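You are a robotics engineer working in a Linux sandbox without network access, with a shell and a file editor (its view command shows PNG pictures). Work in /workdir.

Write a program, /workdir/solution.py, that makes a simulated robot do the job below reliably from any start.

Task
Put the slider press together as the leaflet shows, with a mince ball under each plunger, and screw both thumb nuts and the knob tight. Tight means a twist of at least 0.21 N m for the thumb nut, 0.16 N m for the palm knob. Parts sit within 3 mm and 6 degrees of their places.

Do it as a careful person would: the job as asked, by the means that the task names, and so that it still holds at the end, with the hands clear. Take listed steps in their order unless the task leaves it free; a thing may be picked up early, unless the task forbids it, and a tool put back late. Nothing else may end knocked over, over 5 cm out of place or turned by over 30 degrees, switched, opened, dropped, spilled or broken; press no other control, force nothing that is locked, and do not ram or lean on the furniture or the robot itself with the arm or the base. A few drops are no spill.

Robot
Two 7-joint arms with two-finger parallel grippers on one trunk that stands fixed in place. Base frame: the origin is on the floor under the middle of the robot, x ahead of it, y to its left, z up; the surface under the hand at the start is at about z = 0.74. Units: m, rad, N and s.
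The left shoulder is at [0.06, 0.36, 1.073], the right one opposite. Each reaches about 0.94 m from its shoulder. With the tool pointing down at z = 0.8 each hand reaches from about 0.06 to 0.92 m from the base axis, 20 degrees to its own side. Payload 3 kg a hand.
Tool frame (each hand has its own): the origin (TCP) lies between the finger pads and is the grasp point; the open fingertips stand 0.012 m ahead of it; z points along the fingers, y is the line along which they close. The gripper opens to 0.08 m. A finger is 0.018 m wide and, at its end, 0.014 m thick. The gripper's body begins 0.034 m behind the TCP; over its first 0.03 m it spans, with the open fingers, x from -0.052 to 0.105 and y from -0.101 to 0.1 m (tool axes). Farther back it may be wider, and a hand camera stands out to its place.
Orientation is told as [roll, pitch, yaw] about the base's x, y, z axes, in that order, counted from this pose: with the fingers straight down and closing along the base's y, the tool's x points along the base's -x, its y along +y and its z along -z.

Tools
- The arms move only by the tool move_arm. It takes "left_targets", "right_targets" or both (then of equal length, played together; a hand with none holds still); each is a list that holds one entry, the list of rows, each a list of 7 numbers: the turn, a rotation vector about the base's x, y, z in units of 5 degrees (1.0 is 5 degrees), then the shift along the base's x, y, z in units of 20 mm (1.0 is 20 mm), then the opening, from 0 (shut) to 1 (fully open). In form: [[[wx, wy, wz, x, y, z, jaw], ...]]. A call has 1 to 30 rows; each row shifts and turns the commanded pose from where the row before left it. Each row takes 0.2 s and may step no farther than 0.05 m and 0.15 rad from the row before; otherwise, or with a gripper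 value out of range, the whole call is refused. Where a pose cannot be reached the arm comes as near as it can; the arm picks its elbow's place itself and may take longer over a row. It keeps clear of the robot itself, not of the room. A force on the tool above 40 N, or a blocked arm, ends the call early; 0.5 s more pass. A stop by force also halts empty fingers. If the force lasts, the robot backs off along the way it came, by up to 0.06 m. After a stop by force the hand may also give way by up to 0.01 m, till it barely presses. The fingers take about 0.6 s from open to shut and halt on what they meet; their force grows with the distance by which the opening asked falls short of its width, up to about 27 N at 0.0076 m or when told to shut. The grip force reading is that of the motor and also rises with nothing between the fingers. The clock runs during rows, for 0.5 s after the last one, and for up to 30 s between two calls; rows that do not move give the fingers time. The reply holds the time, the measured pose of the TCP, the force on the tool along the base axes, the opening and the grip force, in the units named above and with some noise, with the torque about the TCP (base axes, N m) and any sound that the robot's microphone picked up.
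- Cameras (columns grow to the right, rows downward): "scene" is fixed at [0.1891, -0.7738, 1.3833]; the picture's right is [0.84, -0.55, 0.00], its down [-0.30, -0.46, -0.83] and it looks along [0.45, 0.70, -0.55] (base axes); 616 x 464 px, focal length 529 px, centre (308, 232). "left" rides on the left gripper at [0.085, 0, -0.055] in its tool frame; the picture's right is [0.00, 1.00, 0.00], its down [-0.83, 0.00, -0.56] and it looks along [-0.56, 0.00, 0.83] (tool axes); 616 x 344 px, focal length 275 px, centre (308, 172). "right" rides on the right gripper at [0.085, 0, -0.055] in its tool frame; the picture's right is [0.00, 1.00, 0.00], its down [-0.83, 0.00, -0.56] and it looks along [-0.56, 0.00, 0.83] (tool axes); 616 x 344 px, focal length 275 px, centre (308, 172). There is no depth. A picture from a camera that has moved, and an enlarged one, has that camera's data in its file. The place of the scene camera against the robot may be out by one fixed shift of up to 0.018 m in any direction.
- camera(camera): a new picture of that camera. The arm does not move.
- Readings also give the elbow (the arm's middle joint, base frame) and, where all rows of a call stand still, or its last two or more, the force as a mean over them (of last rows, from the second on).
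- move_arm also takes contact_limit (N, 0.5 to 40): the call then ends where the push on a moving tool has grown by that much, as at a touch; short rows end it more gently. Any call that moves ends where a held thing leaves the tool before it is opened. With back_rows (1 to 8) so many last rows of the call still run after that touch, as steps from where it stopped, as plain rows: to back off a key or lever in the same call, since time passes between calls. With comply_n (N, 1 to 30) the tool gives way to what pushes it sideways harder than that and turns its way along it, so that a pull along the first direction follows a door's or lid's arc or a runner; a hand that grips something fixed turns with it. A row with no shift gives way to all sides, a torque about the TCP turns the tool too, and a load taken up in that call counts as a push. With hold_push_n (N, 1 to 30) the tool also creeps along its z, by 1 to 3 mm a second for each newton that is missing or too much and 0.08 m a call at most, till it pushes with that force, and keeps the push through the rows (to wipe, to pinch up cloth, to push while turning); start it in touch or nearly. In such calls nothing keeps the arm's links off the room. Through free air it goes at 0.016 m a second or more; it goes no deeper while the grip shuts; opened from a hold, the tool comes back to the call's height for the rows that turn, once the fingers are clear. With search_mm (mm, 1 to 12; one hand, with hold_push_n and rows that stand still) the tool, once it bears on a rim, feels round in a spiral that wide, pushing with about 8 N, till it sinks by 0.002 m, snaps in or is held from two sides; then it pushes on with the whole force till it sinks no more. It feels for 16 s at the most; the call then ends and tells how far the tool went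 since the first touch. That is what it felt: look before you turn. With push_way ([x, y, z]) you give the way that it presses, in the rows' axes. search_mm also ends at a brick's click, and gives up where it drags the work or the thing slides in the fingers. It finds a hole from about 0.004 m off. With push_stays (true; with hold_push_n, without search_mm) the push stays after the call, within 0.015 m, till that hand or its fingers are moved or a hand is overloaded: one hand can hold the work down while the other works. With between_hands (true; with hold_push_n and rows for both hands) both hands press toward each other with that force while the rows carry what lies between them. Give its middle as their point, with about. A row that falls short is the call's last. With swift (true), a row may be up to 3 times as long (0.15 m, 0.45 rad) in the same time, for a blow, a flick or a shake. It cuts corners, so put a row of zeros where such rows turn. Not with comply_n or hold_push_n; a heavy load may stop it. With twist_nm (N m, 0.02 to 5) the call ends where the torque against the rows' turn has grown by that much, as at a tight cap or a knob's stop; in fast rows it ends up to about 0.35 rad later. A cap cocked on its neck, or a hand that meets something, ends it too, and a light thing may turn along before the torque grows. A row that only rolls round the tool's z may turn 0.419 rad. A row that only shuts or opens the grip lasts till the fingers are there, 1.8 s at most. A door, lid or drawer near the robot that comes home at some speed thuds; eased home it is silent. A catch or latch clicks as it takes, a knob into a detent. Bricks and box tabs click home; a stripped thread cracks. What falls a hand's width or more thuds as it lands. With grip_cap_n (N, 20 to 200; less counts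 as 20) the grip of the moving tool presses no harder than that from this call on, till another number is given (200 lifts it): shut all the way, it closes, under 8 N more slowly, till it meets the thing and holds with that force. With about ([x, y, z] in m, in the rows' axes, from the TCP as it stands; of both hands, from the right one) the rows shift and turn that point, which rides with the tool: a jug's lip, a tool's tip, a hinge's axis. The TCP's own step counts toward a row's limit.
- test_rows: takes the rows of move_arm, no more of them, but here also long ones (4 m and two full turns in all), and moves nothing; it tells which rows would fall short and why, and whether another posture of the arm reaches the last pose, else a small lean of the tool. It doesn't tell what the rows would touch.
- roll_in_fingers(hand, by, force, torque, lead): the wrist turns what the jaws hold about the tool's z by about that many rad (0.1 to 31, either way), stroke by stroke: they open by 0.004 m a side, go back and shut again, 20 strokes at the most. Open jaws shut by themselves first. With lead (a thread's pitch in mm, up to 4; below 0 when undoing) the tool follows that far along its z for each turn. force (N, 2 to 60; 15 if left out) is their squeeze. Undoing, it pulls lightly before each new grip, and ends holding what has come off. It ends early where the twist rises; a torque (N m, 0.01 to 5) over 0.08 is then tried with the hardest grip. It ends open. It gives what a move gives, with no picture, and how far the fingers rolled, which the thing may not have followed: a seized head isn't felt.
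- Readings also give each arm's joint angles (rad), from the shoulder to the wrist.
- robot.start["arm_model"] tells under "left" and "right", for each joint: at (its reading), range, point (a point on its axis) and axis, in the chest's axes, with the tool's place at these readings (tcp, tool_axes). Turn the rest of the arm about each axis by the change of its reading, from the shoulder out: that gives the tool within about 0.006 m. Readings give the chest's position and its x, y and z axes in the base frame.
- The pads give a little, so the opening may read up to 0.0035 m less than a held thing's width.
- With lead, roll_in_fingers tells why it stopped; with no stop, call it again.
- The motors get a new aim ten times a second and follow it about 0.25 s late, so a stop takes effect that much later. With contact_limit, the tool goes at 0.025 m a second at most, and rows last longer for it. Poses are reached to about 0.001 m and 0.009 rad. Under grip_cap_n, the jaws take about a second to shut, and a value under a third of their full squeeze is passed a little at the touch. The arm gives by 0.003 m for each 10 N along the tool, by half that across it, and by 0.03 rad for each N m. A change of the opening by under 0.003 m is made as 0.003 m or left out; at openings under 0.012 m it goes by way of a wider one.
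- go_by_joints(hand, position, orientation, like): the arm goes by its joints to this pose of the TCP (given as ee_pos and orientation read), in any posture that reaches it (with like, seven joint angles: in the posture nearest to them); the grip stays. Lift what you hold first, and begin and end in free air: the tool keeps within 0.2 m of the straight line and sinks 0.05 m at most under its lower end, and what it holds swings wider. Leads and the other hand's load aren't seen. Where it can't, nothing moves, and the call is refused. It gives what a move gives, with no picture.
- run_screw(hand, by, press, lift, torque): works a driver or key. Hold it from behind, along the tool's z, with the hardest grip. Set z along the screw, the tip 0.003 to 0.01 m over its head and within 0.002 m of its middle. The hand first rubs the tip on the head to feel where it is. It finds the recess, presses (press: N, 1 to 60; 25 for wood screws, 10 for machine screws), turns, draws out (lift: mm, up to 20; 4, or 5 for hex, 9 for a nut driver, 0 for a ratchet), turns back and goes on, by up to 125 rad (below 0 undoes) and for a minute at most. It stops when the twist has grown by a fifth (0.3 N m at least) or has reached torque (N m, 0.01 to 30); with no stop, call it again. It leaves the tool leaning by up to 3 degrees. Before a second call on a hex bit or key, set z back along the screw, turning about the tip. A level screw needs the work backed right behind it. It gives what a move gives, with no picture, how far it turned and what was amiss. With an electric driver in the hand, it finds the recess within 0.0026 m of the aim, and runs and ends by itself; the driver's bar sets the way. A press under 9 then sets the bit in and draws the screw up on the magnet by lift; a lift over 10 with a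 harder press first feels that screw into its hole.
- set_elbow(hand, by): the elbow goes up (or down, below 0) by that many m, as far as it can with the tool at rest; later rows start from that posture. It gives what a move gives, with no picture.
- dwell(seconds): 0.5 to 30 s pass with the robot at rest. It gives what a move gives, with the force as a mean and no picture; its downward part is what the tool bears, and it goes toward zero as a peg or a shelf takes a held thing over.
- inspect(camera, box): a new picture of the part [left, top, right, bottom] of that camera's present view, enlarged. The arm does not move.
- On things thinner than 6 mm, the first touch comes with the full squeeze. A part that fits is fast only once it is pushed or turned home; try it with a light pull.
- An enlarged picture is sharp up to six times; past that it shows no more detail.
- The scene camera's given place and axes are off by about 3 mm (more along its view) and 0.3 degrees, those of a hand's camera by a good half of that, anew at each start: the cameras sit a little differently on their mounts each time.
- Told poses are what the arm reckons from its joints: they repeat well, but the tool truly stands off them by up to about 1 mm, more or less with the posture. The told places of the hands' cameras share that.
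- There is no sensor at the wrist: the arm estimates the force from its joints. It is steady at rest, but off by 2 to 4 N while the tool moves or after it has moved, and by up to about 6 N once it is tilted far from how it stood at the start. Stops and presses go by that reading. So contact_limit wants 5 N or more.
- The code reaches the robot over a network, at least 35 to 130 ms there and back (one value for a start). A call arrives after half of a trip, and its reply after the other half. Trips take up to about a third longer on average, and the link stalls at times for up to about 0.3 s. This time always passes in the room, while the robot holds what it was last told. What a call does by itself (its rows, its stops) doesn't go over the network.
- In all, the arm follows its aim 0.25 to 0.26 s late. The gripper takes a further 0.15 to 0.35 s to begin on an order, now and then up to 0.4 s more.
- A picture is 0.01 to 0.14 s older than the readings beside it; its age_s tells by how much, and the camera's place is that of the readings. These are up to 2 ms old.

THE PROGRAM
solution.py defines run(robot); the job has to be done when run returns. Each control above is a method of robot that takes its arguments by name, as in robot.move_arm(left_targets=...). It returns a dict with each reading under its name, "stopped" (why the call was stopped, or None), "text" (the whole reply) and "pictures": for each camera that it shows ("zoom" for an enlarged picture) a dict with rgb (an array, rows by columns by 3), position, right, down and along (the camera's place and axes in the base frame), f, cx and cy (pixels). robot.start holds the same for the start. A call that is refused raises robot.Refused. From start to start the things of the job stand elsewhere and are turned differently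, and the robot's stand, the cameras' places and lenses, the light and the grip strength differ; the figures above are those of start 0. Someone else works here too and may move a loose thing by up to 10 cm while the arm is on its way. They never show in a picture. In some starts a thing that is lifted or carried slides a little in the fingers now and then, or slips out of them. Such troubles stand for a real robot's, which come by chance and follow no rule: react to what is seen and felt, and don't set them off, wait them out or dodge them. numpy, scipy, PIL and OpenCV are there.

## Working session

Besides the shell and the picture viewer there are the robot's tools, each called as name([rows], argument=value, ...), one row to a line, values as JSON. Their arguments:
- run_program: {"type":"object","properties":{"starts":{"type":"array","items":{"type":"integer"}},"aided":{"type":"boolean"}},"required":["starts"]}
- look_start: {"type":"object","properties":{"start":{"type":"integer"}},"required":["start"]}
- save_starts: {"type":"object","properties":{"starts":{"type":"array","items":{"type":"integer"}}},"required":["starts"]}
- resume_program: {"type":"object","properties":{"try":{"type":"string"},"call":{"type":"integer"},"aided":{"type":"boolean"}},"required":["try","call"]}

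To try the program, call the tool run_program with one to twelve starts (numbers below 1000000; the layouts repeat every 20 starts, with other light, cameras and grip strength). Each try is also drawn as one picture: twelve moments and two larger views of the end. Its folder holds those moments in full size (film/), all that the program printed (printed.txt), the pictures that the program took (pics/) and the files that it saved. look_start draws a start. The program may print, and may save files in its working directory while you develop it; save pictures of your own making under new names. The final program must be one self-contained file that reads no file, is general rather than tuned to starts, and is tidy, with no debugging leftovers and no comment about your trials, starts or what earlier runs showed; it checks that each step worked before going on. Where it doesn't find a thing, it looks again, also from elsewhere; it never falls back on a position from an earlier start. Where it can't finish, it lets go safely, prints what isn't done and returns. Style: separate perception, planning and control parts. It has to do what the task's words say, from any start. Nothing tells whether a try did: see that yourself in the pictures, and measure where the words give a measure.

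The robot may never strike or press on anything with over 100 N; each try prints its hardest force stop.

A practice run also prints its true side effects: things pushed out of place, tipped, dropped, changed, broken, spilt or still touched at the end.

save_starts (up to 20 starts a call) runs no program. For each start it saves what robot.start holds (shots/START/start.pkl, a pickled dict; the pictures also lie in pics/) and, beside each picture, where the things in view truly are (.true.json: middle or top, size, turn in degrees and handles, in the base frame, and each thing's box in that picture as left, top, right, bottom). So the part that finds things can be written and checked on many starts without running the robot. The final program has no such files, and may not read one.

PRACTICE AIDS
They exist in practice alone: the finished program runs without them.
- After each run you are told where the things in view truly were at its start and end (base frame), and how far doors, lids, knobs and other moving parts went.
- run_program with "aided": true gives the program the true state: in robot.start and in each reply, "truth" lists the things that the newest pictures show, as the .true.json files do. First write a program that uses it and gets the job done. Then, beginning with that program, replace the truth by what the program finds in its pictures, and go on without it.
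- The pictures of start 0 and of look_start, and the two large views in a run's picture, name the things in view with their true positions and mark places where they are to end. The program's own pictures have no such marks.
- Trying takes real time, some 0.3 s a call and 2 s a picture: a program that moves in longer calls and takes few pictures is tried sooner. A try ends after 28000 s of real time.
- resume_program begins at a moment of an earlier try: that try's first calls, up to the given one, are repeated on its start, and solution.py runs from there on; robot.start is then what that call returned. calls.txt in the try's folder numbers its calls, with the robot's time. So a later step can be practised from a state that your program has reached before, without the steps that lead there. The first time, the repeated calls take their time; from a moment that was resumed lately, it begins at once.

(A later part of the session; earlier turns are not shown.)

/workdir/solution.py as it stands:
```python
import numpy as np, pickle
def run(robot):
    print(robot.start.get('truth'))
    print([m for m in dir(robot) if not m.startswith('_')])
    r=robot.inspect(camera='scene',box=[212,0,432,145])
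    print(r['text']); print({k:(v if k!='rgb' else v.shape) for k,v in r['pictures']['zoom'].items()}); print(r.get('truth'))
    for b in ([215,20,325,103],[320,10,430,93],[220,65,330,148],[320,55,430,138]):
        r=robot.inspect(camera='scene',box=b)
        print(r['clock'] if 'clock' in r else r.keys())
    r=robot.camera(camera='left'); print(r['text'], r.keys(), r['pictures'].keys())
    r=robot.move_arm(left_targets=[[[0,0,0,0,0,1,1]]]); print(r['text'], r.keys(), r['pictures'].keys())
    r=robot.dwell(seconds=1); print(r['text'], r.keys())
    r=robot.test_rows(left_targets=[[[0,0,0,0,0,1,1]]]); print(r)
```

View /workdir/v/a.png

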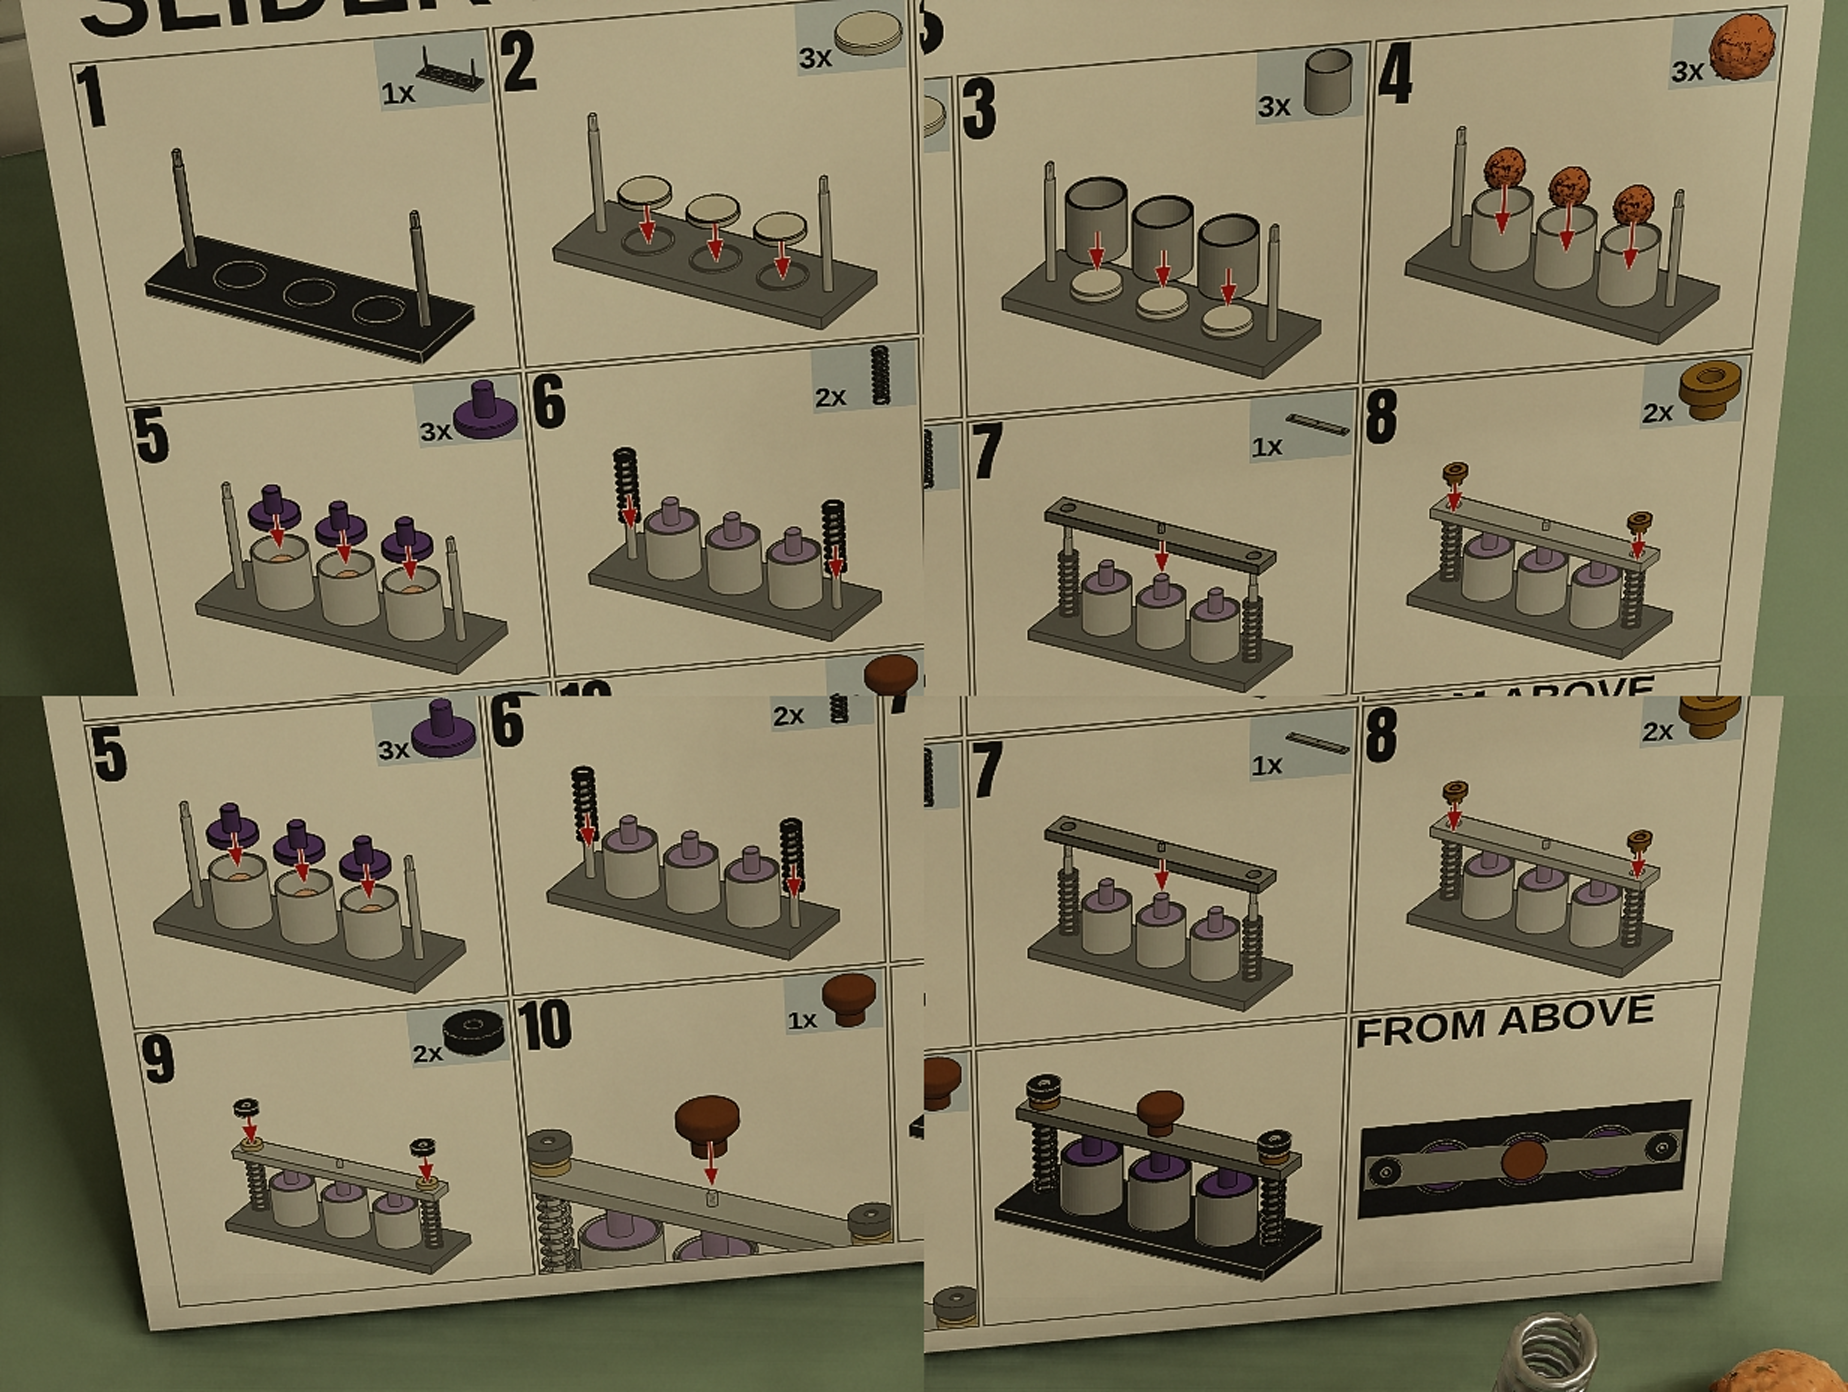

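View /workdir/runs/002_start2/film.png

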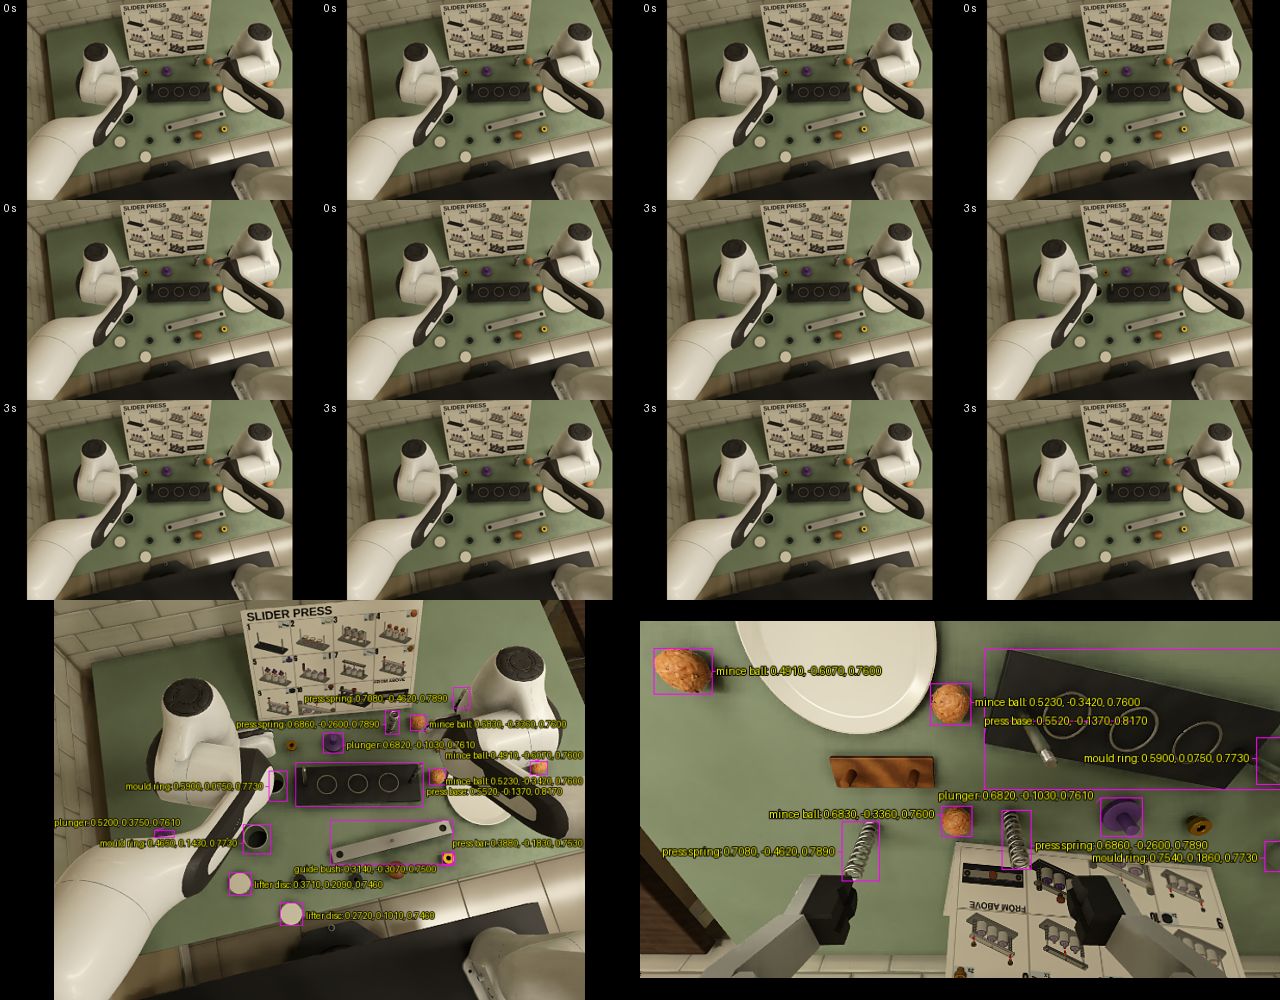

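```bash
cd /workdir; python3 -c "
import pickle,json,numpy as np
for i in range(20):
    s=pickle.load(open(f'shots/{i}/start.pkl','rb'))
    T={}
    for c in ['scene','left','right']:
        for t in json.load(open(f'shots/{i}/pics/000_{c}.true.json'))['things']:
            T[(t['name'],tuple(t['centre']))]=t
    g=lambda n:[T[k] for k in sorted(T) if k[0]==n]
    b=g('press base')[0]; r=g('press bar')[0]
    print(i,'base',b['centre'],b['yaw'],'bar',r['centre'][:2],r['yaw'],'L',s['left_ee_pos'],'R',s['right_ee_pos'],'f',s['pictures']['left']['f'],s['pictures']['right']['f'],s['pictures']['scene']['f'],s['chest position'])
    print('    ',sorted(set(k[0] for k in T if k[0] not in('press base','press bar','lifter disc','mould ring','mince ball','plunger'))),[ (t['centre'],t['tilt']) for t in g('press spring')])
import collections
A=collections.defaultdict(list)
for i in range(20):
    for c in ['scene','left','right']:
        for t in json.load(open(f'shots/{i}/pics/000_{c}.true.json'))['things']:
            A[t['name']].append(t['centre']+t['size'])
for k,v in A.items():
    v=np.array(v); print(k,v.min(0),v.max(0))
"
```

```text
0 base [0.583, -0.089, 0.817] -89.0 bar [0.452, -0.042] -86.0 L [0.5127, 0.2658, 1.0174] R [0.6071, -0.1985, 1.0517] f 275.4 275.4 529.0 [-0.0001, 0.0002, 1.0731]
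     ['guide bush', 'press spring'] [([0.759, -0.438, 0.789], 0)]
1 base [0.519, -0.141, 0.817] -89.0 bar [0.425, -0.143] -89.0 L [0.4807, 0.063, 0.9917] R [0.5764, -0.3792, 1.082] f 275.4 275.4 540.4 [-0.0001, -0.0001, 1.073]
     ['guide bush', 'press spring'] [([0.64, -0.578, 0.789], 0)]
2 base [0.552, -0.137, 0.817] -101.0 bar [0.388, -0.183] -89.0 L [0.5687, 0.1498, 1.0094] R [0.5226, -0.3304, 1.0122] f 275.4 275.4 531.2 [-0.0, -0.0001, 1.0731]
     ['guide bush', 'press spring'] [([0.686, -0.26, 0.789], 0), ([0.708, -0.462, 0.789], 0)]
3 base [0.634, -0.055, 0.817] -95.0 bar [0.517, -0.077] -86.0 L [0.562, 0.1386, 1.0535] R [0.5694, -0.3156, 1.0689] f 275.4 275.4 637.4 [-0.0, 0.0002, 1.0729]
     ['guide bush', 'press spring'] [([0.741, -0.132, 0.789], 0)]
4 base [0.637, -0.138, 0.817] -85.0 bar [0.525, -0.13] -93.0 L [0.5459, 0.2394, 1.0542] R [0.6151, -0.2693, 1.0031] f 275.4 275.4 637.4 [-0.0001, 0.0001, 1.0729]
     ['guide bush', 'press spring'] [([0.874, -0.406, 0.789], 0)]
5 base [0.604, -0.053, 0.817] -90.0 bar [0.466, -0.051] -96.0 L [0.4475, 0.2802, 1.0485] R [0.586, -0.2194, 1.0395] f 275.4 275.4 505.2 [0.0003, 0.0, 1.073]
     ['guide bush', 'press spring'] [([0.831, -0.372, 0.789], 0)]
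6 base [0.572, 0.041, 0.817] -89.0 bar [0.476, 0.029] -92.0 L [0.5056, 0.4228, 1.0191] R [0.6542, -0.1379, 1.0243] f 275.4 275.4 589.9 [0.0, 0.0001, 1.073]
     ['guide bush', 'press spring'] [([0.689, -0.083, 0.789], 0)]
7 base [0.583, -0.074, 0.817] -97.0 bar [0.472, -0.057] -90.0 L [0.4783, 0.2548, 0.9904] R [0.5735, -0.1997, 1.0826] f 275.4 275.4 637.4 [0.0, 0.0001, 1.0729]
     ['guide bush', 'press spring'] [([0.584, -0.354, 0.763], 97)]
8 base [0.582, -0.114, 0.817] -88.0 bar [0.443, -0.124] 83.0 L [0.6147, 0.1716, 1.0753] R [0.6117, -0.2606, 1.0511] f 275.4 275.4 576.6 [-0.0001, -0.0001, 1.0731]
     ['guide bush', 'press spring'] [([0.73, -0.366, 0.789], 0)]
9 base [0.521, -0.036, 0.817] -86.0 bar [0.404, -0.047] -87.0 L [0.4954, 0.2737, 1.0053] R [0.5216, -0.106, 1.009] f 275.4 275.4 637.4 [0.0, 0.0003, 1.073]
     ['guide bush', 'press spring'] [([0.711, -0.281, 0.789], 0)]
10 base [0.49, -0.126, 0.817] -93.0 bar [0.361, -0.115] -90.0 L [0.5027, 0.1444, 1.0341] R [0.4823, -0.2802, 1.0018] f 275.4 275.4 292.7 [0.0, 0.0001, 1.0729]
     ['guide bush', 'press spring'] [([0.583, -0.275, 0.789], 0)]
11 base [0.528, -0.1, 0.817] 90.0 bar [0.433, -0.123] -90.0 L [0.6218, 0.2118, 1.0438] R [0.6401, -0.2325, 1.0829] f 275.4 275.4 544.7 [-0.0002, -0.0001, 1.073]
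     ['guide bush', 'press spring'] [([0.694, -0.348, 0.789], 0)]
12 base [0.565, -0.057, 0.817] -90.0 bar [0.47, -0.05] -90.0 L [0.5349, 0.2143, 1.0107] R [0.5431, -0.2134, 0.9905] f 275.4 275.4 637.4 [0.0001, 0.0001, 1.0729]
     ['guide bush', 'press spring'] [([0.746, -0.358, 0.789], 0)]
13 base [0.643, -0.06, 0.817] -95.0 bar [0.516, -0.038] 92.0 L [0.4707, 0.24, 1.0036] R [0.5835, -0.189, 0.9849] f 275.4 275.4 637.4 [0.0001, 0.0, 1.073]
     ['guide bush', 'press spring'] [([0.374, -0.227, 0.789], 0)]
14 base [0.458, -0.123, 0.817] -89.0 bar [0.37, -0.1] -90.0 L [0.5252, 0.1596, 1.0886] R [0.4628, -0.2672, 1.0157] f 275.4 275.4 637.4 [0.0, -0.0002, 1.0729]
     ['guide bush', 'press spring'] [([0.6, -0.157, 0.789], 0)]
15 base [0.571, -0.006, 0.817] -88.0 bar [0.476, -0.033] -88.0 L [0.4179, 0.338, 1.0904] R [0.4804, -0.0696, 1.0111] f 275.4 275.4 637.4 [-0.0001, -0.0001, 1.0729]
     ['guide bush', 'press spring'] [([0.73, -0.315, 0.789], 0)]
16 base [0.474, -0.13, 0.817] -86.0 bar [0.372, -0.164] -89.0 L [0.6496, 0.1952, 0.9907] R [0.4856, -0.2353, 1.0876] f 275.4 275.4 637.4 [0.0, -0.0, 1.073]
     ['guide bush', 'press spring'] [([0.55, -0.559, 0.789], 0)]
17 base [0.458, -0.022, 0.817] -90.0 bar [0.342, 0.08] -99.0 L [0.5489, 0.3133, 1.0062] R [0.564, -0.1472, 1.0328] f 275.4 275.4 637.4 [-0.0, -0.0001, 1.073]
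     ['guide bush', 'press spring'] [([0.56, -0.153, 0.789], 0)]
18 base [0.612, -0.063, 0.817] 93.0 bar [0.426, -0.083] -89.0 L [0.5298, 0.256, 0.9919] R [0.5194, -0.2368, 1.039] f 275.4 275.4 445.2 [0.0001, -0.0001, 1.073]
     ['guide bush', 'press spring'] [([0.482, -0.217, 0.789], 0)]
19 base [0.543, -0.007, 0.817] -92.0 bar [0.425, -0.016] -90.0 L [0.546, 0.2579, 1.0482] R [0.6302, -0.2499, 1.0269] f 275.4 275.4 620.8 [0.0001, -0.0001, 1.0729]
     ['guide bush', 'press spring'] [([0.794, -0.221, 0.789], 0)]
press base [ 0.458 -0.141  0.817  0.32   0.1    0.155] [0.643 0.041 0.817 0.32  0.1   0.155]
lifter disc [ 0.244 -0.113  0.746  0.053  0.053  0.012] [0.755 0.529 0.746 0.053 0.053 0.012]
mould ring [ 0.274 -0.13   0.773  0.06   0.06   0.066] [0.812 0.568 0.773 0.06  0.06  0.066]
mince ball [ 0.229 -0.607  0.76   0.041  0.041  0.041] [ 0.784 -0.003  0.766  0.041  0.041  0.041]
plunger [ 0.244 -0.103  0.761  0.052  0.052  0.041] [0.799 0.455 0.761 0.052 0.052 0.041]
press bar [ 0.342 -0.183  0.753  0.31   0.036  0.026] [0.525 0.08  0.753 0.31  0.036 0.026]
press spring [ 0.374 -0.578  0.763  0.025  0.025  0.098] [ 0.874 -0.083  0.789  0.025  0.025  0.098]
guide bush [ 0.255 -0.307  0.75   0.028  0.028  0.021] [0.682 0.375 0.75  0.028 0.028 0.021]
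```

```bash
cd /workdir; mkdir -p dev
cat > dev/xlib.py <<'E'
import numpy as np, pickle, time
from scipy.spatial.transform import Rotation as Rot
R0=np.diag([-1.,1,-1])
def down(yaw=0,pitch=0,roll=0):
    return Rot.from_euler('z',yaw,degrees=True).as_matrix()@Rot.from_euler('y',pitch,degrees=True).as_matrix()@Rot.from_euler('x',roll,degrees=True).as_matrix()@R0
class X:
    def __init__(s,robot):
        s.r=robot; s.st=robot.start; s.jaw={'left':1.,'right':1.}; s.log=[]
        if 'left_ee_pos' not in s.st: s.st=robot.dwell(seconds=0.5)
        for h in s.jaw:
            s.jaw[h]=1.0 if s.st[h+'_finger_gap']>0.078 else (0.0 if s.st[h+'_grasp_force']>5 else s.st[h+'_finger_gap']/0.08)
    def pose(s,h):
        return np.array(s.st[h+'_ee_pos']),Rot.from_euler('xyz',s.st[h+'_orientation']).as_matrix()@R0
    def rows(s,h,rows,**k):
        s.st=s.r.move_arm(**{h+'_targets':[[[float(v) for v in r] for r in rows]]},**k)
        s.jaw[h]=rows[-1][6]
        if s.st['stopped']: print('STOP',h,s.st['stopped'])
        return s.st
    def go(s,h,p=None,R=None,jaw=None,step=0.04,still=1,**k):
        p0,Ra=s.pose(h)
        p=p0 if p is None else np.array(p,float); R=Ra if R is None else R
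        w=Rot.from_matrix(R@Ra.T).as_rotvec(); d=p-p0
        n=int(max(1,np.ceil(np.linalg.norm(d)/step),np.ceil(np.linalg.norm(w)/0.14)))
        j=s.jaw[h] if jaw is None else jaw
        rows=[[*(w/n/np.radians(5)),*(d/n/0.02),j]]*n+[[0]*6+[j]]*still
        for i in range(0,len(rows),30):
            s.rows(h,rows[i:i+30],**k)
            if s.st['stopped']: break
        return s.st
    def grip(s,h,width,n=1,**k):
        return s.rows(h,[[0]*6+[width/0.08]]*n,**k)
    def show(s,h,tag=''):
        t=s.st; print(tag,h,'t',t['clock'],'p',t[h+'_ee_pos'],'o',t[h+'_orientation'],'F',t.get(h+'_mean force',t[h+'_ft_force']),'T',t[h+'_ft_torque'],'gap',t[h+'_finger_gap'],'gf',t[h+'_grasp_force'])
    def cam(s,h):
        p,R=s.pose(h)
        return p+R@[0.085,0,-0.055],R@np.array([[0,1,0],[-0.8278,0,-0.561],[-0.561,0,0.8278]]).T
    def pic(s,h,tag=''):
        r=s.r.camera(camera=h); P=r['pictures'][h]; s.keep(h,tag,P,r); return P
    def keep(s,h,tag,P,r):
        s.log.append(dict(tag=tag,hand=h,pic=P,truth=r.get('truth'),poses={k:s.pose(k) for k in s.jaw},gap={k:s.st[k+'_finger_gap'] for k in s.jaw}))
    def zoom(s,h,pt,width,tag=''):
        if h=='scene':
            P=s.scene; c=P['position']; A=np.array([P['right'],P['down'],P['along']]).T; f=P['f']; W,H=616,464
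        else:
            c,A=s.cam(h); f=275.4; W,H=616,344
        q=A.T@(np.array(pt)-c); u=W/2+f*q[0]/q[2]; v=H/2+f*q[1]/q[2]
        w=min(W,max(W/6,f*width/q[2])); hh=w*H/W
        l=np.clip(u-w/2,0,W-w); t=np.clip(v-hh/2,0,H-hh)
        r=s.r.inspect(camera=h,box=[int(l),int(t),int(l+w),int(t+hh)]); P=r['pictures']['zoom']; s.keep(h,tag,P,r); return P
    def save(s): pickle.dump(s.log,open('log.pkl','wb'))
    def truth(s,name,near=None):
        T=[t for t in s.r.start['truth'] if t['name']==name]
        if near is not None: T.sort(key=lambda t:np.hypot(t['centre'][0]-near[0],t['centre'][1]-near[1]))
        return T
    def aim(s,h,pt,dist,R,**k):
        """put the camera's axis on pt from dist"""
        along=R@[-0.561,0,0.8278]
        return s.go(h,np.array(pt)-dist*along-R@[0.085,0,-0.055],R,**k)
E
cat > dev/e1.py <<'E'
def run(robot):
    x=X(robot); x.scene=robot.start['pictures']['scene']
    t0=time.time()
    x.go('left',[0.40,0.35,1.05]); x.show('left'); print(x.st['pictures'].keys())
    x.go('right',[0.32,-0.25,1.1]); x.show('right'); x.pic('right','survey')
    x.go('right',[0.45,-0.089,1.0]); x.show('right'); x.pic('right','base')
    b=np.array([0.583,-0.089,0.755])
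    x.zoom('right',b+[0,0,0.05],0.42,'base')
    x.zoom('right',b,0.10,'seat')
    x.zoom('right',b+[0,-0.135,0.125],0.05,'posttop')
    x.go('right',[0.36,-0.22,0.95]);x.go('right',[0.36,-0.262,0.83]); x.show('right')
    x.zoom('right',[0.47,-0.262,0.75],0.07,'bush'); x.pic('right','bush')
    x.go('right',[0.28,-0.113,0.95]);x.go('right',[0.28,-0.113,0.80]); x.show('right')
    x.zoom('right',[0.37,-0.113,0.746],0.09,'disc'); x.pic('right','disc')
    x.go('right',[0.28,-0.113,0.95]);x.go('right',[0.5,-0.4,1.0])
    x.go('left',[0.32,0.25,1.1]); x.pic('left','survey')
    x.go('left',[0.56,0.379,0.95]);x.go('left',[0.56,0.379,0.83]); x.zoom('left',[0.665,0.379,0.761],0.10,'plunger'); x.pic('left','plunger')
    x.go('left',[0.56,0.379,0.95]); x.go('left',[0.68,0.254,0.95]); x.go('left',[0.68,0.254,0.87]); x.zoom('left',[0.754,0.254,0.773],0.16,'ring')
    print('real',time.time()-t0)
    x.save()
E
cat dev/xlib.py dev/e1.py > solution.py
```

```text
(no output)
```

run_program(starts=[0], aided=true)

```text
start 0: the program ran to its end; ended at 31 s after 28 calls; force stops 0; side effects: none; picture: runs/003_start0/film.png
truly, at the start (base frame, m): press base middle [0.583, -0.089, 0.817], turned -89.0 degrees; lifter disc middle [0.37, -0.113, 0.746], turned -137.0 degrees; mould ring middle [0.701, -0.091, 0.773], turned 113.0 degrees; mince ball middle [0.393, -0.319, 0.76], turned -161.0 degrees; plunger middle [0.638, 0.255, 0.761], turned -70.0 degrees; lifter disc middle [0.408, 0.423, 0.746], turned 173.0 degrees; mould ring middle [0.614, 0.141, 0.773], turned -178.0 degrees; mince ball middle [0.571, -0.452, 0.766], turned -55.0 degrees; plunger middle [0.687, 0.111, 0.761], turned 86.0 degrees; lifter disc middle [0.423, 0.311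, 0.746], turned 36.0 degrees; mould ring middle [0.754, 0.254, 0.773], turned -163.0 degrees; mince ball middle [0.708, -0.216, 0.76], turned 104.0 degrees; plunger middle [0.665, 0.379, 0.761], turned -107.0 degrees; press bar middle [0.452, -0.042, 0.753], turned -86.0 degrees; press spring middle [0.759, -0.438, 0.789], turned -14.0 degrees; guide bush middle [0.47, -0.262, 0.75], turned -72.0 degrees
truly, at the end (base frame, m): press base middle [0.583, -0.089, 0.817], turned -89.0 degrees; lifter disc middle [0.37, -0.113, 0.746], turned -137.0 degrees; mould ring middle [0.701, -0.091, 0.773], turned 113.0 degrees; mince ball middle [0.393, -0.319, 0.76], turned -161.0 degrees; plunger middle [0.638, 0.255, 0.761], turned -70.0 degrees; lifter disc middle [0.408, 0.423, 0.746], turned 173.0 degrees; mould ring middle [0.614, 0.141, 0.773], turned -178.0 degrees; mince ball middle [0.571, -0.452, 0.766], turned -55.0 degrees; plunger middle [0.687, 0.111, 0.761], turned 86.0 degrees; lifter disc middle [0.423, 0.311, 0.746], turned 36.0 degrees; mould ring middle [0.754, 0.254, 0.773], turned -163.0 degrees; mince ball middle [0.708, -0.216, 0.76], turned 104.0 degrees; plunger middle [0.665, 0.379, 0.761], turned -107.0 degrees; press bar middle [0.452, -0.042, 0.753], turned -86.0 degrees; press spring middle [0.759, -0.438, 0.789], turned -14.0 degrees; guide bush middle [0.47, -0.262, 0.75], turned -72.0 degrees
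 left t 2.4 p [0.4008, 0.3497, 1.0504] o [0.0, 0.0, 0.002] F [0.4, -0.9, -0.4] T [0.3, -0.05, -0.12] gap 0.08 gf 0.0
dict_keys([])
 right t 4.8 p [0.3199, -0.2495, 1.0991] o [0.0, 0.0, 0.0] F [1.6, 0.2, 0.1] T [0.11, 0.4, -0.09] gap 0.08 gf 0.1
 right t 6.9 p [0.4496, -0.0885, 1.0005] o [-0.002, 0.002, 0.0] F [-0.2, 1.4, -0.1] T [0.06, 0.2, 0.03] gap 0.08 gf 0.0
 right t 10.8 p [0.3597, -0.2621, 0.8305] o [0.0, 0.0, 0.0] F [1.0, 0.7, -1.1] T [0.03, 0.15, 0.06] gap 0.08 gf 0.0
 right t 14.7 p [0.2802, -0.1126, 0.8001] o [-0.002, 0.0, 0.002] F [1.6, 1.9, -1.3] T [-0.07, 0.09, -0.16] gap 0.08 gf 0.1
real 25.08283519744873
```

```bash
cd /workdir; cat > dev/sheet.py <<'E'
import sys,pickle,cv2,numpy as np,glob
def sheet(ims,cols=3,scale=1.0,out='v/a.png',tags=None,gain=1.0):
    H=max(i.shape[0] for i in ims); W=max(i.shape[1] for i in ims)
    rows=(len(ims)+cols-1)//cols; m=np.zeros((rows*H,cols*W,3),np.uint8)
    for k,i in enumerate(ims):
        i=np.ascontiguousarray((255*(i/255.)**(1/gain)).astype(np.uint8))
        if tags: cv2.putText(i,str(tags[k]),(4,16),0,0.55,(255,255,0),1,cv2.LINE_AA)
        m[k//cols*H:k//cols*H+i.shape[0],k%cols*W:k%cols*W+i.shape[1]]=i
    if scale!=1: m=cv2.resize(m,None,fx=scale,fy=scale,interpolation=cv2.INTER_AREA if scale<1 else cv2.INTER_CUBIC)
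    cv2.imwrite(out,m[...,::-1])
def load(n): return pickle.load(open(glob.glob(f'/workdir/runs/{int(n):03d}_*/log.pkl')[0],'rb'))
if __name__=='__main__':
    L=load(sys.argv[1]); idx=eval(sys.argv[2]) if len(sys.argv)>2 else range(len(L))
    sheet([L[i]['pic']['rgb'] for i in idx],int(sys.argv[3]) if len(sys.argv)>3 else 3,float(sys.argv[4]) if len(sys.argv)>4 else 1,tags=[f"{i} {L[i]['tag']}" for i in idx],gain=1.2)
E
ls runs/003_start0; python3 dev/sheet.py 3; python3 -c "
import sys; sys.path.insert(0,'dev')
from sheet import *
for l in load(3): print(l['tag'],l['pic']['f'],[t['name'] for t in l['truth']][-4:],len(l['truth']))"
```

```text
calls.txt
film
film.png
log.pkl
pics
printed.txt
solution.py
survey 275.4 ['plunger', 'press bar', 'press spring', 'guide bush'] 16
base 275.4 ['plunger', 'press bar', 'press spring', 'guide bush'] 16
base 483.3 ['plunger', 'press bar', 'press spring', 'guide bush'] 16
seat 1633.4 ['plunger', 'press bar', 'press spring', 'guide bush'] 16
posttop 1647.0 ['plunger', 'press bar', 'press spring', 'guide bush'] 16
bush 1633.4 ['plunger', 'press bar', 'press spring', 'guide bush'] 16
bush 275.4 ['plunger', 'press bar', 'press spring', 'guide bush'] 16
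disc 1285.2 ['plunger', 'press bar', 'press spring', 'guide bush'] 16
disc 275.4 ['plunger', 'press bar', 'press spring', 'guide bush'] 16
survey 275.4 ['plunger', 'press bar', 'press spring', 'guide bush'] 16
plunger 1280.2 ['plunger', 'press bar', 'press spring', 'guide bush'] 16
plunger 275.4 ['plunger', 'press bar', 'press spring', 'guide bush'] 16
ring 827.5 ['plunger', 'press bar', 'press spring', 'guide bush'] 16
```

View /workdir/v/a.png

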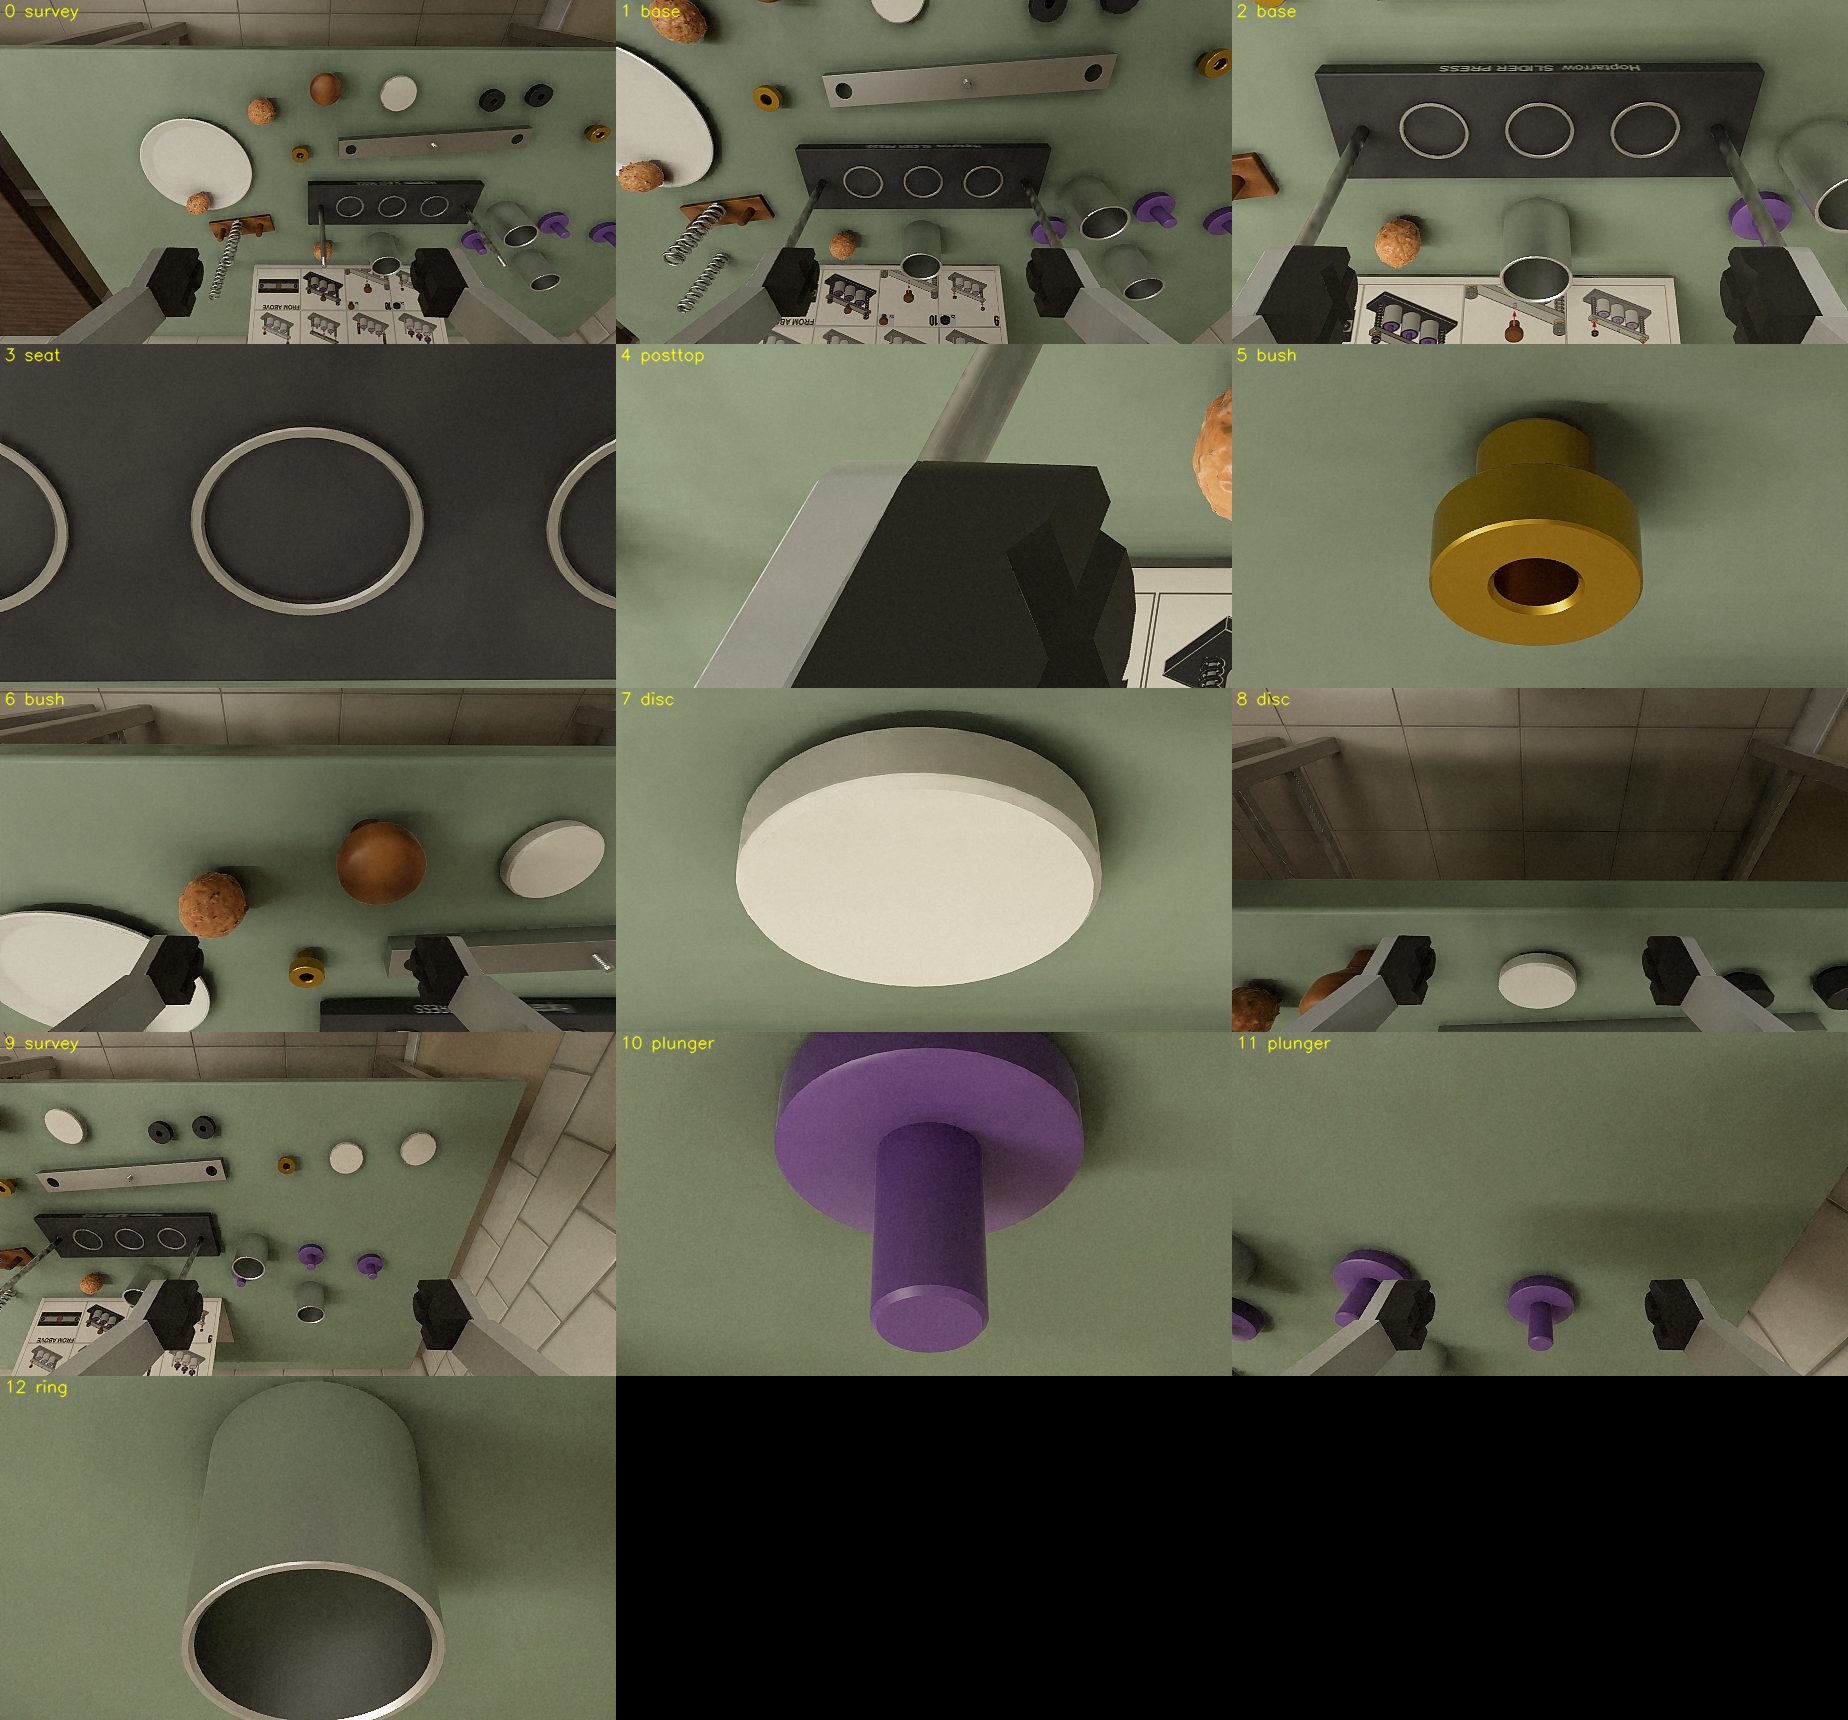

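```bash
cd /workdir; cat >> dev/sheet.py <<'E'
def bp(P,u,v,z):
    d=P['right']*(u-P['cx'])/P['f']+P['down']*(v-P['cy'])/P['f']+P['along']
    return P['position']+d*(z-P['position'][2])/d[2]
def pr(P,X):
    q=np.asarray(X)-P['position']; z=q@P['along']
    return np.stack([P['cx']+P['f']*(q@P['right'])/z,P['cy']+P['f']*(q@P['down'])/z],-1)
E
python3 - <<'E'
import sys; sys.path.insert(0,'dev')
from sheet import *
np.set_printoptions(precision=4,suppress=True)
L=load(3)
P=L[9]['pic']; print(bp(P,161,100,0.748),bp(P,204,95,0.748),bp(P,287,134,0.757))
P=L[0]['pic']; print(bp(P,492,100,0.748),bp(P,539,95,0.748),bp(P,325,88,0.765))
print(bp(L[6]['pic'],382,175,0.765))
P=L[2]['pic']
for u,v in [(202,131),(308,130),(414,129),(127,131),(488,130)]: print(bp(P,u,v,0.755))
E
cat > dev/e2.py <<'E'
def run(robot):
    x=X(robot); x.scene=robot.start['pictures']['scene']
    def show_off(h,o,p,zg,name,open_=0.08,width=0.0,w=0.10,yaw=0,dz=0.0,**k):
        sg=1 if h=='left' else -1
        x.go(h,[p[0],p[1],0.97],down(yaw),jaw=open_/0.08); x.go(h,[p[0],p[1],zg],step=0.02); x.go(h,[p[0],p[1],zg])
        x.grip(h,width,**k); x.show(h,name)
        x.zoom(h,[p[0],p[1],zg-0.005],0.12,name+' own')
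        x.go(h,[p[0],p[1],0.97],step=0.02); x.go(h,[0.42,0.06*sg,1.0],down(0)); x.show(h,name)
        x.go(h,R=down(80*sg if h=='right' else -80))
        x.zoom(o,[0.42,0.06*sg,1.0-dz],w,name)
        x.go(h,[p[0],p[1],0.97],down(yaw)); x.go(h,[p[0],p[1],zg+0.0005],step=0.02); x.grip(h,open_); x.go(h,[p[0],p[1],0.97])
    x.go('left',[0.45,0.35,1.05])
    x.go('right',[0.42,-0.3,1.1],down(90))
    x.aim('right',[0.42,0.06,0.985],0.25,down(90,-55.9)); x.show('right')
    show_off('left','right',(0.423,0.311),0.754,'disc',dz=0.01)
    x.pic('right','hand')
    x.go('left',[0.42,0.10,0.90],down(-90)); x.pic('right','hand'); x.go('left',[0.42,0.10,0.90],down(0));x.pic('right','hand'); x.go('left',[0.42,0.10,1.0])
    show_off('left','right',(0.754,0.254),0.795,'ring',w=0.16,dz=0.02)
    show_off('left','right',(0.665,0.379),0.772,'plunger',0.05,dz=0.015)
    show_off('left','right',NUT,0.754,'nut',0.05,w=0.06,dz=0.008)
    show_off('left','right',BUSH,0.762,'bush',0.05,w=0.06,dz=0.01)
    x.go('right',[0.42,-0.3,1.1],down(90)); x.go('right',[0.42,-0.3,1.1],down(0))
    x.go('left',[0.42,0.3,1.1],down(-90))
    x.aim('left',[0.42,-0.06,0.985],0.25,down(-90,-55.9)); x.show('left')
    x.save()
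E
```

```text
[0.3786 0.0249 0.748 ] [0.3709 0.0918 0.748 ] [0.4311 0.2142 0.757 ]
[0.379  0.0273 0.748 ] [0.3714 0.0947 0.748 ] [ 0.355  -0.2267  0.765 ]
[ 0.3582 -0.2229  0.765 ]
[ 0.5848 -0.1719  0.755 ]
[ 0.5839 -0.0904  0.755 ]
[ 0.583 -0.009  0.755]
[ 0.5847 -0.2297  0.755 ]
[0.584  0.0479 0.755 ]
```

```bash
cd /workdir; python3 - <<'E'
s=open('dev/e2.py').read().replace('NUT','(0.3712,0.0932)').replace('BUSH','(0.4311,0.2155)')
s=s.replace("    x.save()","""    show_off('right','left',(0.357,-0.224),0.766,'knob',0.07,w=0.10,dz=0.01)
    show_off('right','left',(0.759,-0.438),0.825,'spring',0.06,w=0.22,dz=0.03)
    show_off('right','left',(0.393,-0.319),0.762,'ball',0.07,width=0.038,w=0.10,dz=0.0)
    x.go('left',[0.45,0.3,1.1],down(-90))
    x.go('right',[0.5,-0.3,1.05],down(0))
    x.aim('right',[0.585,-0.228,0.88],0.16,down(0,-40)); x.zoom('right',[0.585,-0.228,0.877],0.09,'post'); x.pic('right','post')
    x.aim('right',[0.452,-0.042,0.76],0.25,down(0,-20)); x.zoom('right',[0.452,-0.042,0.755],0.06,'stud'); x.zoom('right',[0.442,0.095,0.752],0.06,'hole')
    x.save()""")
open('dev/e2.py','w').write(s)
E
cat dev/xlib.py dev/e2.py > solution.py
```

```text
(no output)
```

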